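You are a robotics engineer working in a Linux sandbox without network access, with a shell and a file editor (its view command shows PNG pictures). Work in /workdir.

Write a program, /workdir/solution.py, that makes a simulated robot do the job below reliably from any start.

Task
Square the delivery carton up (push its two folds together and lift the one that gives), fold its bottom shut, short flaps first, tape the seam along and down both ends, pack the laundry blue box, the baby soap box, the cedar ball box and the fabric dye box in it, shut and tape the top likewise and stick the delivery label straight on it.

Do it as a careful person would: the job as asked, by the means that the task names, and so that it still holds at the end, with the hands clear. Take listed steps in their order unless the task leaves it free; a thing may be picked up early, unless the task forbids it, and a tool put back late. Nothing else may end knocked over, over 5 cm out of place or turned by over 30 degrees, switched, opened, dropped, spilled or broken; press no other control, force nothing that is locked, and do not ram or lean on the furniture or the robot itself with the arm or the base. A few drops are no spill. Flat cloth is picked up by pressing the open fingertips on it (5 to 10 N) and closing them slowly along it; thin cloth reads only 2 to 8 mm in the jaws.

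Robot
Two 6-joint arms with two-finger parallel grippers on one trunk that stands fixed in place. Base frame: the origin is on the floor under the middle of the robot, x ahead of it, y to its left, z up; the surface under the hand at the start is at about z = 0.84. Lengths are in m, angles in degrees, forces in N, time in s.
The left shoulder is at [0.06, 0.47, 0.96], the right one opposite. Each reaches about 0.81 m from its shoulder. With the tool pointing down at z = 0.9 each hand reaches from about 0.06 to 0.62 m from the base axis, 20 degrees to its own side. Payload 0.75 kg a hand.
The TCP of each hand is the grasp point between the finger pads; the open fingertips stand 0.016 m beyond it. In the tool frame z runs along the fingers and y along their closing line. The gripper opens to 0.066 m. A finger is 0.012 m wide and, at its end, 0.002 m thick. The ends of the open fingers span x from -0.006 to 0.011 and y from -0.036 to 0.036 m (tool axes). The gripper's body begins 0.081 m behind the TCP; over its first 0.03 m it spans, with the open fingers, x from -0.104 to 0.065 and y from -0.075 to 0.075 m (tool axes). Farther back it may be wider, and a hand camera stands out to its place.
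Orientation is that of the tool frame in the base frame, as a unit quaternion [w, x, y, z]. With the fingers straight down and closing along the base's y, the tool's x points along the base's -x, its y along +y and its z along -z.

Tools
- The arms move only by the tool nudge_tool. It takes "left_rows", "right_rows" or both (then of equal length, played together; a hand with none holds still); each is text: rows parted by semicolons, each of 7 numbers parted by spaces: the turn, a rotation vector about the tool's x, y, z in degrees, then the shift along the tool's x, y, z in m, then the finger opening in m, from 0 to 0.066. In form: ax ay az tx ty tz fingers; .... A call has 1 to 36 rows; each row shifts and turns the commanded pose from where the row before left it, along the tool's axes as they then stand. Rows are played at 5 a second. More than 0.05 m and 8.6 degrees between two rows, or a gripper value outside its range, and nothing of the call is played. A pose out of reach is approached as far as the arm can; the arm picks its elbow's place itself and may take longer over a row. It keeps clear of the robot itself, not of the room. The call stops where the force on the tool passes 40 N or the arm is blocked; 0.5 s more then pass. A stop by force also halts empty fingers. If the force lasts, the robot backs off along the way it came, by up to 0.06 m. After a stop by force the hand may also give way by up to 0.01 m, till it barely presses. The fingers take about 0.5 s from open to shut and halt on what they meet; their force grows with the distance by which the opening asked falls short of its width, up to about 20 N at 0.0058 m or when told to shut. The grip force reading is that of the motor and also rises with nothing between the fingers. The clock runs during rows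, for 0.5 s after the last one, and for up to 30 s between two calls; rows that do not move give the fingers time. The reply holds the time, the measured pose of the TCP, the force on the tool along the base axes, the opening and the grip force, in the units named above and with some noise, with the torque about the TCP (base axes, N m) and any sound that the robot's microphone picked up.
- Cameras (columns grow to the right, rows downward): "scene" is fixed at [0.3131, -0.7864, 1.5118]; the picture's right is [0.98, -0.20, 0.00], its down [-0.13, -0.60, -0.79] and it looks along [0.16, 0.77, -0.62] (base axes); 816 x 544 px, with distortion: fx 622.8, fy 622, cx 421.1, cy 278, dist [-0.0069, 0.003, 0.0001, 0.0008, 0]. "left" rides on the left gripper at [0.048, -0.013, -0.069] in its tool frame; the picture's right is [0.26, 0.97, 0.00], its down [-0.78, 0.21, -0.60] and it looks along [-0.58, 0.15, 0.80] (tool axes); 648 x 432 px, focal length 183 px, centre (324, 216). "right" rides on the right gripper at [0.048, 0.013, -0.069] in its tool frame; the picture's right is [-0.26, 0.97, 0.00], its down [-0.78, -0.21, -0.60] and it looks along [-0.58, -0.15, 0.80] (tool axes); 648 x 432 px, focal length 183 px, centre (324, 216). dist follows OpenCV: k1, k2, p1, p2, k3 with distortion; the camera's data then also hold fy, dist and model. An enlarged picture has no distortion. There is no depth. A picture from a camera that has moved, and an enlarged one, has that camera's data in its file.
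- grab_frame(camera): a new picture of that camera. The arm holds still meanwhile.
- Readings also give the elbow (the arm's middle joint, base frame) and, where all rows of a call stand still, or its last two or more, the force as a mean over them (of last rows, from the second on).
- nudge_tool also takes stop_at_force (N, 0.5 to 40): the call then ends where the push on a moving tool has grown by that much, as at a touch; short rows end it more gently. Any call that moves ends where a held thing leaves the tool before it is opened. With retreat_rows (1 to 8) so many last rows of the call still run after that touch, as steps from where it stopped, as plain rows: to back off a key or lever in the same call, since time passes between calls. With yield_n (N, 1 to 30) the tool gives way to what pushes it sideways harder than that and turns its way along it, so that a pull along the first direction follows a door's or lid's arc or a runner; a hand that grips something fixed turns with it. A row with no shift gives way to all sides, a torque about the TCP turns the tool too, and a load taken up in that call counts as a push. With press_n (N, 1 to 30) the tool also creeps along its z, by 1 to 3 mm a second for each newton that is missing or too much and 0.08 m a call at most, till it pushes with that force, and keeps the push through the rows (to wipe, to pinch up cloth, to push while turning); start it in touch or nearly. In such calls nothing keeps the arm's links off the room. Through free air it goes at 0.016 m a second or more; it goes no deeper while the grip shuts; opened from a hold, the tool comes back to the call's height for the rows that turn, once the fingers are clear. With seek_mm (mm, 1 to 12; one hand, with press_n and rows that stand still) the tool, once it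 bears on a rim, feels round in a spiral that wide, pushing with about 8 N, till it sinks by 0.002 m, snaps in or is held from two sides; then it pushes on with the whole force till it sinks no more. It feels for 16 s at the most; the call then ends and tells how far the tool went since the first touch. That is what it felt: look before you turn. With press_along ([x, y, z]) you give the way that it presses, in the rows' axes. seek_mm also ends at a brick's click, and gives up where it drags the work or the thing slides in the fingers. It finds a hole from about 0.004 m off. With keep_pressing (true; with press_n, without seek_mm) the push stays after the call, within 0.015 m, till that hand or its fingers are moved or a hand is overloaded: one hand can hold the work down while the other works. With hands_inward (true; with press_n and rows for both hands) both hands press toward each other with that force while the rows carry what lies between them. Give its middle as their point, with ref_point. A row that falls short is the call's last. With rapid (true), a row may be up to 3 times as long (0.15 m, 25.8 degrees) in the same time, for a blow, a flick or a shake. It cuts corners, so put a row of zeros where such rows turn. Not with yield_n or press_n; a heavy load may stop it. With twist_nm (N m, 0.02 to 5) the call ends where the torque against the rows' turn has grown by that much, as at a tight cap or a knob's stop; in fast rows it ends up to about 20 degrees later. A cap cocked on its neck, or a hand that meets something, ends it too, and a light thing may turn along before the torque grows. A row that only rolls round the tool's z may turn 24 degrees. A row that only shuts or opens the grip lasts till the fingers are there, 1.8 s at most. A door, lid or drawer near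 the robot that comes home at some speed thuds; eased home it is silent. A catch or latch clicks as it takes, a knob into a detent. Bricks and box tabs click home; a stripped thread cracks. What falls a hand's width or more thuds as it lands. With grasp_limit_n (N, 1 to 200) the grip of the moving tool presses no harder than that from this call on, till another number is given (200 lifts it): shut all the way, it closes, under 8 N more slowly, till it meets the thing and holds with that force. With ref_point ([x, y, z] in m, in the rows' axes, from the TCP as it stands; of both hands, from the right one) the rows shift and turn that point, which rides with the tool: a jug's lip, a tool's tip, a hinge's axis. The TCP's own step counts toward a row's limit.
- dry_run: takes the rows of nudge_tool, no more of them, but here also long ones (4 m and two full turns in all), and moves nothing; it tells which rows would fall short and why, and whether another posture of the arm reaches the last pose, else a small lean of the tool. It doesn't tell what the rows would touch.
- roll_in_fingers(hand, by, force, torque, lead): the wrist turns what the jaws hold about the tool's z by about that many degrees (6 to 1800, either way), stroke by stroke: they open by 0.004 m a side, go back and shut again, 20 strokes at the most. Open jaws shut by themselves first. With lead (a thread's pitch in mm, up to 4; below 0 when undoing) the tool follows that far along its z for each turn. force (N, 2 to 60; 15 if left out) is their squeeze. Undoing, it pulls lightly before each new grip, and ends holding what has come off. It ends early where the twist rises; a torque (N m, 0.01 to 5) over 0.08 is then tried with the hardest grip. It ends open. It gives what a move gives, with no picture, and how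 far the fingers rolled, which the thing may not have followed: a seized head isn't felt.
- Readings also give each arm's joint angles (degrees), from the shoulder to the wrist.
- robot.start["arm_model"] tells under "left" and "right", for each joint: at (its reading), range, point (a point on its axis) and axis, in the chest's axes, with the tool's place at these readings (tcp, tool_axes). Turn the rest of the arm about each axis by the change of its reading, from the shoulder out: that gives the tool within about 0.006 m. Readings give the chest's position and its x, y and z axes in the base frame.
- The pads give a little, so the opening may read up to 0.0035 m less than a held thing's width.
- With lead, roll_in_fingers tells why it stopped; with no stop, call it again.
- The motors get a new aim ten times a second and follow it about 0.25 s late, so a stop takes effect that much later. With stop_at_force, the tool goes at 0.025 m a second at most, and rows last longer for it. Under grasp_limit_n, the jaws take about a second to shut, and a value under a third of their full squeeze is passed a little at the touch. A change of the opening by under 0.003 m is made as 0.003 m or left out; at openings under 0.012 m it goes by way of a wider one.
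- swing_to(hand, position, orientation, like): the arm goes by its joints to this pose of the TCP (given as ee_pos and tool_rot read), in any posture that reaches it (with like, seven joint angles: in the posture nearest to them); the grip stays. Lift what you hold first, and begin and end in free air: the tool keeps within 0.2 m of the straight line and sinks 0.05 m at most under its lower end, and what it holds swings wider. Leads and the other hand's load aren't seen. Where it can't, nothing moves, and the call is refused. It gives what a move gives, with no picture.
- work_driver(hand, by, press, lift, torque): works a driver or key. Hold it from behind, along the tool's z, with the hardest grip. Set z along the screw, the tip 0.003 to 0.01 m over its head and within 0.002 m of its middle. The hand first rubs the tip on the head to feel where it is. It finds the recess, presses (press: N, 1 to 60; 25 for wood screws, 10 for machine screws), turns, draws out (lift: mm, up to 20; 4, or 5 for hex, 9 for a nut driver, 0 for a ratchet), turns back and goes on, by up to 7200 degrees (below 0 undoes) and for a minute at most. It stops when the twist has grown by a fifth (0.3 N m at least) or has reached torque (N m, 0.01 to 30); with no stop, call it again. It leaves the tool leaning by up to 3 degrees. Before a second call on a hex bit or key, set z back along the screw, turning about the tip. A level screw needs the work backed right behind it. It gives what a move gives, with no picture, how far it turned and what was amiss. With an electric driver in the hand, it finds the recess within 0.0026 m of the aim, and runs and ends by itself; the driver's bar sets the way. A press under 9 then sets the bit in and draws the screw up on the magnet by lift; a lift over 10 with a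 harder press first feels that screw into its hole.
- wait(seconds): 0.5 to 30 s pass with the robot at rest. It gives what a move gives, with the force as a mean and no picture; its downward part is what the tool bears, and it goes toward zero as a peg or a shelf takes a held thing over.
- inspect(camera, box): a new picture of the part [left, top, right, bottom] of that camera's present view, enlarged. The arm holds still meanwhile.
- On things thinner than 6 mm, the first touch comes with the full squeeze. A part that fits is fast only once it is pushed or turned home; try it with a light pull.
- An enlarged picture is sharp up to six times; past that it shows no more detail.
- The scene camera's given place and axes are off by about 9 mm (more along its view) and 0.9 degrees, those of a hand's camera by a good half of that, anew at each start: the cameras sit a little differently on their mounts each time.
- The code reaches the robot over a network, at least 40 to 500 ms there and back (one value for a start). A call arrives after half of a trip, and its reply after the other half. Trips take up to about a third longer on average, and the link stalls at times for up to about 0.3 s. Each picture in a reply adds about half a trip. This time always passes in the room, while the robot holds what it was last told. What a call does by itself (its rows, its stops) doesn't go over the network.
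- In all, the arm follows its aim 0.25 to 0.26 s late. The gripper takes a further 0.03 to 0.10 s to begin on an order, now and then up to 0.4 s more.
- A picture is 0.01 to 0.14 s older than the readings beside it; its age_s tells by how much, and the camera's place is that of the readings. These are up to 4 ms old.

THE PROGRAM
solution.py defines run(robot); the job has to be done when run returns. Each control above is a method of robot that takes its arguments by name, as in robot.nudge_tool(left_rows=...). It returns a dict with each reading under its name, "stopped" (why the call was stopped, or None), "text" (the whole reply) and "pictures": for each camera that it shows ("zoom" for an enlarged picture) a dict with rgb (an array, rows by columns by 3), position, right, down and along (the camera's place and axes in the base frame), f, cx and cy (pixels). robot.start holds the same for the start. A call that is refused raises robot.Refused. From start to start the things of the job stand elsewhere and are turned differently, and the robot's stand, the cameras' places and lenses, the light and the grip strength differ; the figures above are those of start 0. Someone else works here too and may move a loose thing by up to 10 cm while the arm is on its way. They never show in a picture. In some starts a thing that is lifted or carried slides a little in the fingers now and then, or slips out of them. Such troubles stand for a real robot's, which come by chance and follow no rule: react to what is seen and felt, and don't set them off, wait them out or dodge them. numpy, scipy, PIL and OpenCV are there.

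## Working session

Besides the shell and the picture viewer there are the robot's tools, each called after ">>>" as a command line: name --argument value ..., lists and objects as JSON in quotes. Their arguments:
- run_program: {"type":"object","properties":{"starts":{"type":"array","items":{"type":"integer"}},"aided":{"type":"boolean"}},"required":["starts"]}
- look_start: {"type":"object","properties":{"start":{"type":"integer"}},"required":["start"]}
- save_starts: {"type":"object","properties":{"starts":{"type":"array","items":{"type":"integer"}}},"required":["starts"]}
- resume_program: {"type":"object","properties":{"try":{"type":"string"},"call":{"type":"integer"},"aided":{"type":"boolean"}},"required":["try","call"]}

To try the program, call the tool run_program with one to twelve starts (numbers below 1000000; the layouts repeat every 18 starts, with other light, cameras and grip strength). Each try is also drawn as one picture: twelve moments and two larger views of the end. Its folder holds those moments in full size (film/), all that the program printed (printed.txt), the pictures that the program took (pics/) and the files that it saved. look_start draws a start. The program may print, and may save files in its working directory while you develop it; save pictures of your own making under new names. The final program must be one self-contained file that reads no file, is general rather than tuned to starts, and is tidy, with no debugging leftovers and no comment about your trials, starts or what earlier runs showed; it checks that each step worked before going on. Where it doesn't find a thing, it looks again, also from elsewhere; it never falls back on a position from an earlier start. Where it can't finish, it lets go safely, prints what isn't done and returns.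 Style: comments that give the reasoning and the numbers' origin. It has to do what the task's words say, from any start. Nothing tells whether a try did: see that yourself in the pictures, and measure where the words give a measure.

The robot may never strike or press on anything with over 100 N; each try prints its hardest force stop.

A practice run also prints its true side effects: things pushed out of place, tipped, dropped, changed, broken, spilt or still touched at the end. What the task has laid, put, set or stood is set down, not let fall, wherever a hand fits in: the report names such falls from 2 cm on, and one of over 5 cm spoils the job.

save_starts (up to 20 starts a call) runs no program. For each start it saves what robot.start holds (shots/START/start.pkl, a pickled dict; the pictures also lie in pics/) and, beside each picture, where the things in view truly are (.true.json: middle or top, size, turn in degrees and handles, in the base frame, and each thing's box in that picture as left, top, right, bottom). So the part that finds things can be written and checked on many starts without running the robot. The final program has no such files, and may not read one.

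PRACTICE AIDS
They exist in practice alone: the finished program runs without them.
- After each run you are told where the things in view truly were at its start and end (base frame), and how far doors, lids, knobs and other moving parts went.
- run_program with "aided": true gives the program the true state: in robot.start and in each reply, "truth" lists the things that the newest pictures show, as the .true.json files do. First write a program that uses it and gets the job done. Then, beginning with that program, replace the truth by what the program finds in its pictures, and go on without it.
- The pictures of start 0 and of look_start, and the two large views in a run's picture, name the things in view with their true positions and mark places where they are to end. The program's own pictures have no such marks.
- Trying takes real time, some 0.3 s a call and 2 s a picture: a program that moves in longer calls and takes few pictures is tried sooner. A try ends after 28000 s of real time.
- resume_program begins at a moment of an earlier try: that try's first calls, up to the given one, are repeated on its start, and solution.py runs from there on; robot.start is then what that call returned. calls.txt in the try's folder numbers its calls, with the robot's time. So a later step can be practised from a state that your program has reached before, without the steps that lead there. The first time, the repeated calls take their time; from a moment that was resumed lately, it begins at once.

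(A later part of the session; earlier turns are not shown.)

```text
truly, at the end (base frame, m): delivery carton middle [0.28, -0.174, 0.892], turned 134.0 degrees; delivery label middle [0.315, -0.148, 0.945], turned -135.0 degrees; red tape gun middle [0.457, -0.49, 0.88], turned 0.0 degrees; tape gun board middle [0.458, -0.491, 0.845], turned -90.0 degrees; delivery carton left wall middle [0.411, -0.2, 0.892], turned to 87.8 degrees (shut 90.0, open 0.0); delivery carton left top flap middle [0.384, -0.173, 0.939], turned to 89.9 degrees (shut 90.0, open 0.0); delivery carton front top flap middle [0.308, -0.148, 0.943], turned to 90.2 degrees (shut 90.0, open 0.0); delivery carton front bottom flap middle [0.308, -0.148, 0.842], turned to 90.0 degrees (shut 90.0, open 0.0)
truly, parts that move: delivery carton front bottom flap turns from 90 (shut) to 0 (open) degrees: 0 at the start, -0.1 to 90.4 on the way, 90 at the end; delivery carton left bottom flap turns from 90 (shut) to 0 (open) degrees: 0 at the start, 0 to 154.4 on the way, 89.7 at the end; delivery carton back bottom flap turns from 90 (shut) to 0 (open) degrees: 0 at the start, 0 to 90.4 on the way, 90 at the end; delivery carton right bottom flap turns from 90 (shut) to 0 (open) degrees: -0 at the start, -0 to 153.8 on the way, 89.7 at the end; delivery carton left wall turns from 90 (shut) to 0 (open) degrees: 2 at the start, 2 to 133.2 on the way, 87.8 at the end; delivery carton back wall turns from 90 (shut) to 0 (open) degrees: 178 at the start, 46.8 to 178 on the way, 92.2 at the end; delivery carton right wall turns from 90 (shut) to 0 (open) degrees: 2 at the start, 2 to 133.2 on the way, 87.8 at the end; delivery carton right top flap turns from 90 (shut) to 0 (open) degrees: -0 at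 the start, -0 to 111.9 on the way, 89.9 at the end

start 5012: the program ran to its end; ended at 1239 s after 742 calls; force stops 0; side effects: none; picture: runs/171_start5012/film.png
truly, at the start (base frame, m): delivery carton middle [0.445, -0.115, 0.842], turned -90.0 degrees; laundry blue box middle [0.435, 0.2, 0.869], turned -90.0 degrees; delivery carton inside top [0.4, -0.115, 0.918], turned -90.0 degrees; baby soap box middle [0.435, 0.09, 0.868], turned -90.0 degrees; cedar ball box middle [0.35, 0.2, 0.87], turned -90.0 degrees; fabric dye box middle [0.35, 0.09, 0.867], turned -90.0 degrees; delivery label middle [0.56, 0.145, 0.926], turned -90.0 degrees; goods board middle [0.48, 0.145, 0.845], turned -90.0 degrees; delivery carton left bottom flap middle [0.36, -0.08, 0.848], turned to 0.0 degrees (shut 90.0, open 0.0); delivery carton front bottom flap middle [0.356, -0.115, 0.842], turned to 0.0 degrees (shut 90.0, open 0.0); delivery carton back bottom flap middle [0.356, -0.265, 0.851], turned to 0.0 degrees (shut 90.0, open 0.0); delivery carton left wall middle [0.445, -0.08, 0.848], turned to 2.0 degrees (shut 90.0, open 0.0); label feeder middle [0.586, 0.145, 0.888], turned -90.0 degrees; delivery carton right bottom flap middle [0.36, -0.3, 0.844], turned to -0.0 degrees (shut 90.0, open 0.0); delivery carton back wall middle [0.445, -0.265, 0.851], turned to 178.0 degrees (shut 90.0, open 0.0); delivery carton right wall middle [0.445, -0.3, 0.844], turned to 2.0 degrees (shut 90.0, open 0.0)
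truly, at the end (base frame, m): delivery carton middle [0.281, -0.174, 0.892], turned 134.0 degrees; delivery label middle [0.314, -0.146, 0.945], turned -136.0 degrees; red tape gun middle [0.478, -0.494, 0.88], turned 0.0 degrees; tape gun board middle [0.48, -0.495, 0.845], turned -90.0 degrees; delivery carton left wall middle [0.412, -0.2, 0.892], turned to 87.9 degrees (shut 90.0, open 0.0); delivery carton left top flap middle [0.385, -0.173, 0.939], turned to 89.9 degrees (shut 90.0, open 0.0); delivery carton front top flap middle [0.309, -0.147, 0.943], turned to 90.2 degrees (shut 90.0, open 0.0); delivery carton front bottom flap middle [0.309, -0.147, 0.842], turned to 90.0 degrees (shut 90.0, open 0.0)
truly, parts that move: delivery carton left bottom flap turns from 90 (shut) to 0 (open) degrees: 0 at the start, 0 to 154.7 on the way, 89.7 at the end; delivery carton front bottom flap turns from 90 (shut) to 0 (open) degrees: 0 at the start, -0.1 to 90.4 on the way, 90 at the end; delivery carton back bottom flap turns from 90 (shut) to 0 (open) degrees: 0 at the start, 0 to 90.4 on the way, 90 at the end; delivery carton left wall turns from 90 (shut) to 0 (open) degrees: 2 at the start, 2 to 133.3 on the way, 87.9 at the end; delivery carton right bottom flap turns from 90 (shut) to 0 (open) degrees: -0 at the start, -0 to 151 on the way, 89.7 at the end; delivery carton back wall turns from 90 (shut) to 0 (open) degrees: 178 at the start, 46.7 to 178 on the way, 92.1 at the end; delivery carton right wall turns from 90 (shut) to 0 (open) degrees: 2 at the start, 2 to 133.3 on the way, 87.9 at the end; delivery carton left top flap turns from 90 (shut) to 0 (open) degrees: 0 at the start, 0 to 110 on the way, 89.9 at the end
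```

```bash
cd /workdir; for r in runs/171_*; do echo "$r: $(cat $r/printed.txt | cut -c1-200 | head -8)"; done; cat dev/chk.py
```

```text
runs/171_start5001: 
runs/171_start5002: tape the top: a move was stopped: hand out of reach, approached as far as the arm can: row 10 (row 10: the arm can't take that pose from this posture; short by 0.015 m and 4.0 degrees)
runs/171_start5003: pack the cedar ball box: what the left hand held has slipped out
runs/171_start5004: 
runs/171_start5005: tape the bottom: the gun has slid in the jaws
runs/171_start5006: pack the laundry blue box: what the left hand held has slipped out
pack the baby soap box: what the left hand held has slipped out
runs/171_start5007: pack the laundry blue box: what the left hand held has slipped out
runs/171_start5008: 
runs/171_start5009: tape the bottom: the gun has slid in the jaws
runs/171_start5010: 
runs/171_start5011: 
runs/171_start5012: 
"""python3 dev/chk.py RUN...: per unaided try one row: bottom tape (left cam, right cam), packed, top tape (left, right), label -> /tmp/m.png"""
import sys,glob,json,cv2,numpy as np,re,math
W,H=260,190
def crop(f,zoom=1.0,at=None):
    im=cv2.imread(f); j=json.load(open(f[:-3]+'json'))
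    # centre on the card-coloured blob nearest to the middle of the free part
    hsv=cv2.cvtColor(cv2.GaussianBlur(im,(0,0),2),cv2.COLOR_BGR2HSV)
    cx,cy=at or (324+(-35 if 'left' in f else 35),120)
    w,h=int(W*zoom),int(H*zoom); x=int(np.clip(cx-w/2,0,im.shape[1]-w)); y=int(np.clip(cy-h/2,0,im.shape[0]-h))
    o=cv2.resize(im[y:y+h,x:x+w],(W,H),interpolation=cv2.INTER_CUBIC); o=(255*(o/255.)**.8).astype(np.uint8)
    cv2.putText(o,f.split('/')[-1][:-4],(3,H-5),0,.4,(0,255,0),1); return o
rows=[]
for d in sorted(sum([glob.glob(f'/workdir/runs/{a}*') for a in sys.argv[1:]],[])):
    calls=[l.split() for l in open(d+'/calls.txt')]; grabs=[int(c[0]) for c in calls if c[3]=='grab_frame']; waits=[int(c[0]) for c in calls if c[3]=='wait']
    pics=[f for f in sorted(glob.glob(d+'/pics/*.png'),key=lambda f:int(f.split('/')[-1].split('_')[0])) if not f.split('/')[-1].startswith('000')]
    cam=[f.split('_')[-1][:-4] for f in pics]; J=[json.load(open(f[:-3]+'json')) for f in pics]
    def hd(j): a=j['along']; return math.degrees(math.atan2(a[1],a[0])),math.degrees(math.asin(-a[2]))
    T=[k for k in range(6,len(pics)) if cam[k-6:k+1]==['left','right','scene']*2+['right'] and grabs[k-1]-grabs[k-4]==3 and J[k]['position'][1]<-.25 and J[k]['position'][0]>.3]
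    bot=[k for k in T if J[k]['position'][2]>0 and grabs[k]<waits[-3]]; top=[k for k in T if grabs[k]>waits[-1]]
    row=[]
    z=np.zeros((H,W,3),np.uint8)
    row+=[crop(pics[bot[-1]-3],.7),crop(pics[bot[-1]],.8)] if bot else [z,z]
    k=max(k for k in range(len(pics)) if grabs[k]<waits[-2] and cam[k]=='right' and cam[k+1]=='left' and cam[k-1]!='left') if len(waits)>3 else None
    ks=[k for k in range(len(pics)-1) if grabs[k]<waits[-2] and cam[k]=='right' and cam[k-1]=='left' and cam[k-2]=='right' and cam[k+1]!='scene']
    row+=[crop(pics[ks[-1]],1.5,(350,140))] if ks else [z]
    row+=[crop(pics[top[-1]-3],.7),crop(pics[top[-1]],.8)] if top else [z,z]
    row+=[crop(pics[-1],.7)]
    cv2.putText(row[0],d.split('start')[-1],(3,14),0,.5,(0,255,255),1); rows.append(np.hstack(row))
    print(d[14:],len(bot),len(top),open(d+'/printed.txt').read().strip().replace('\n',' | '))
cv2.imwrite('/tmp/m.png',np.vstack(rows))
```

```bash
cd /workdir/dev && python3 chk.py 171_start500[1-6] | cut -c1-60 && cp /tmp/m.png /tmp/m1.png && python3 chk.py 171_start500[7-9] 171_start501 | cut -c1-60 && cp /tmp/m.png /tmp/m2.png
```

```text
171_start5001 1 1 
171_start5002 1 1 tape the top: a move was stopped: hand out
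171_start5003 1 1 pack the cedar ball box: what the left han
171_start5004 1 1 
171_start5005 1 1 tape the bottom: the gun has slid in the j
171_start5006 1 1 pack the laundry blue box: what the left h
171_start5007 1 1 pack the laundry blue box: what the left h
171_start5008 1 1 
171_start5009 1 1 tape the bottom: the gun has slid in the j
171_start5010 1 1 
171_start5011 1 1 
171_start5012 1 1 
```

View /tmp/m1.png

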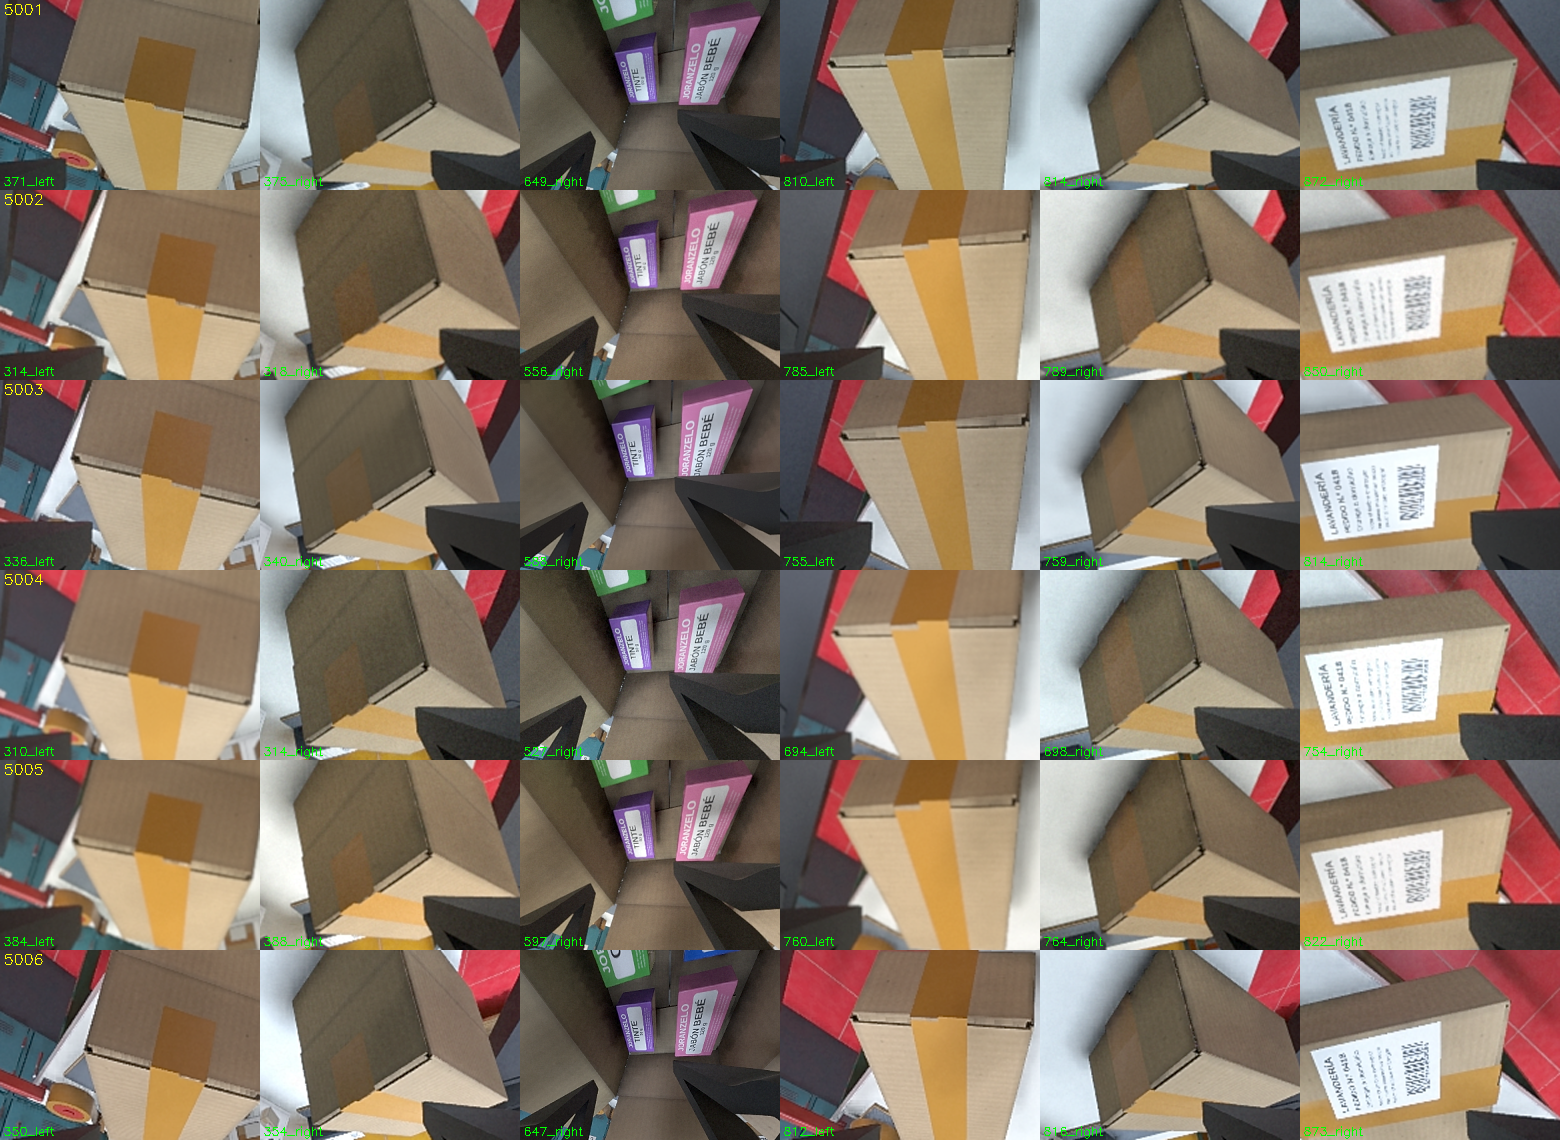

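View /tmp/m2.png

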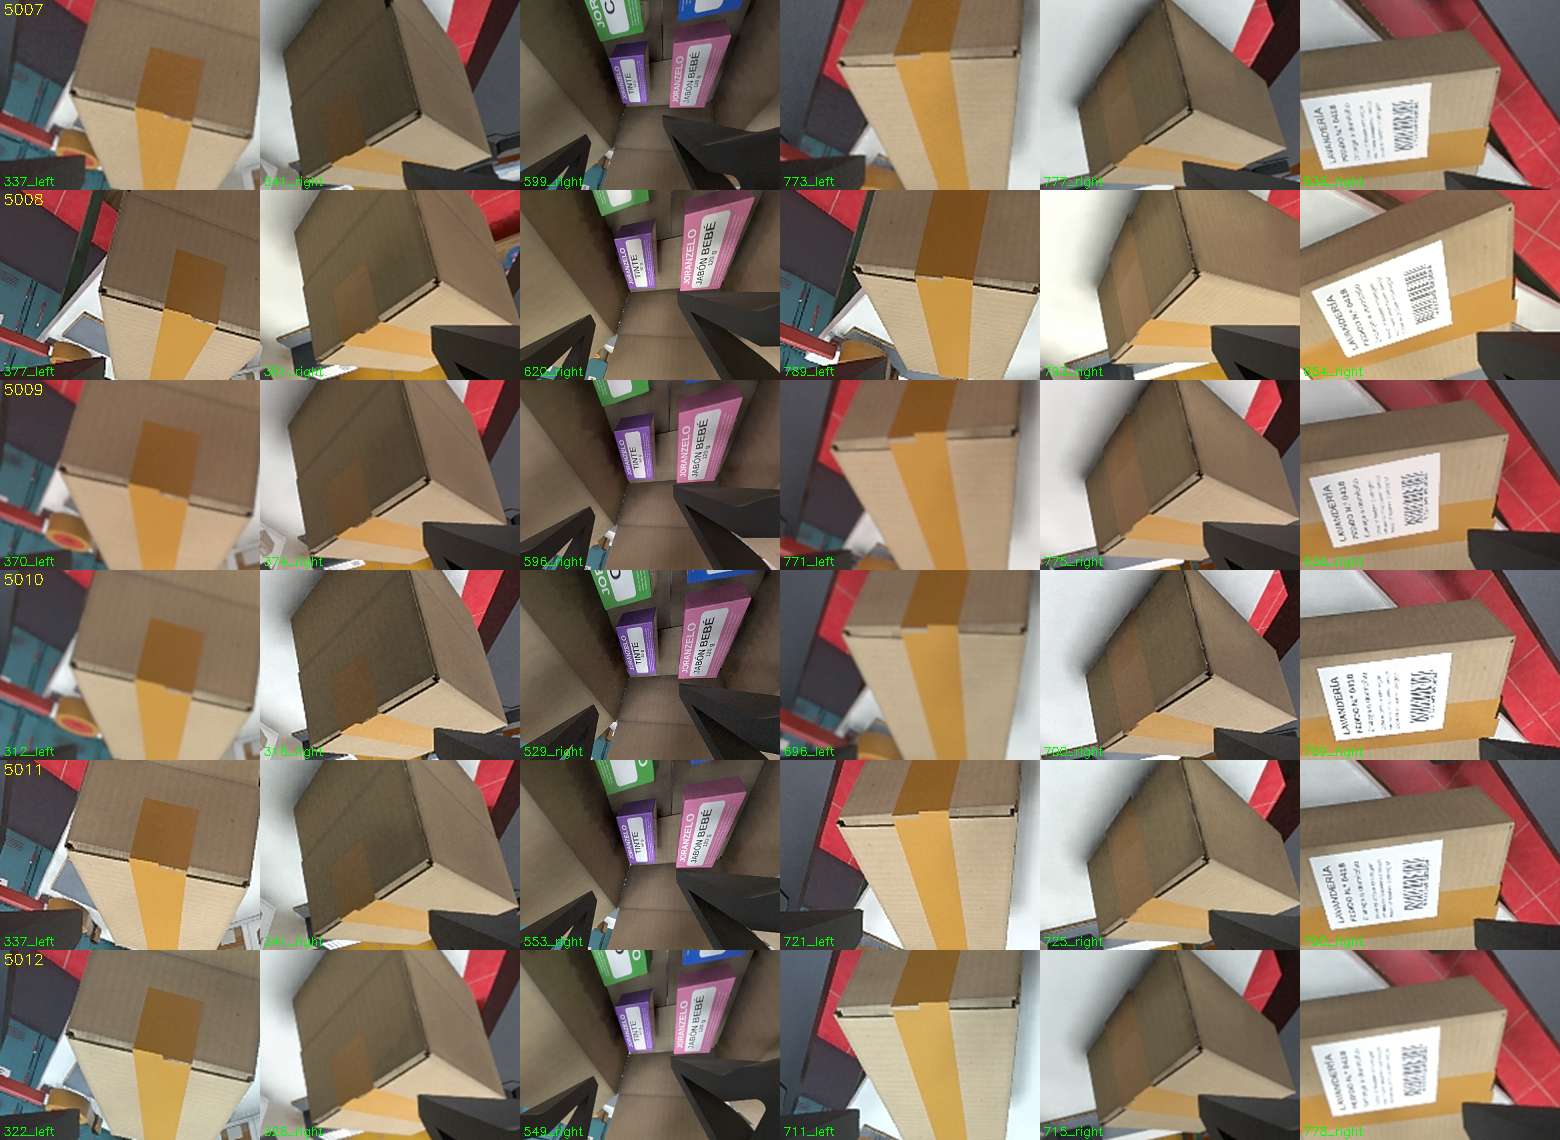

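```bash
cd /workdir; cmp solution.py dev/state/cand_171.py && echo same; wc -l solution.py; python3 dev/lint.py; df -h /workdir | tail -1
```

```text
same
2695 solution.py
/dev/vda        252G   28G   54G  34% /
```

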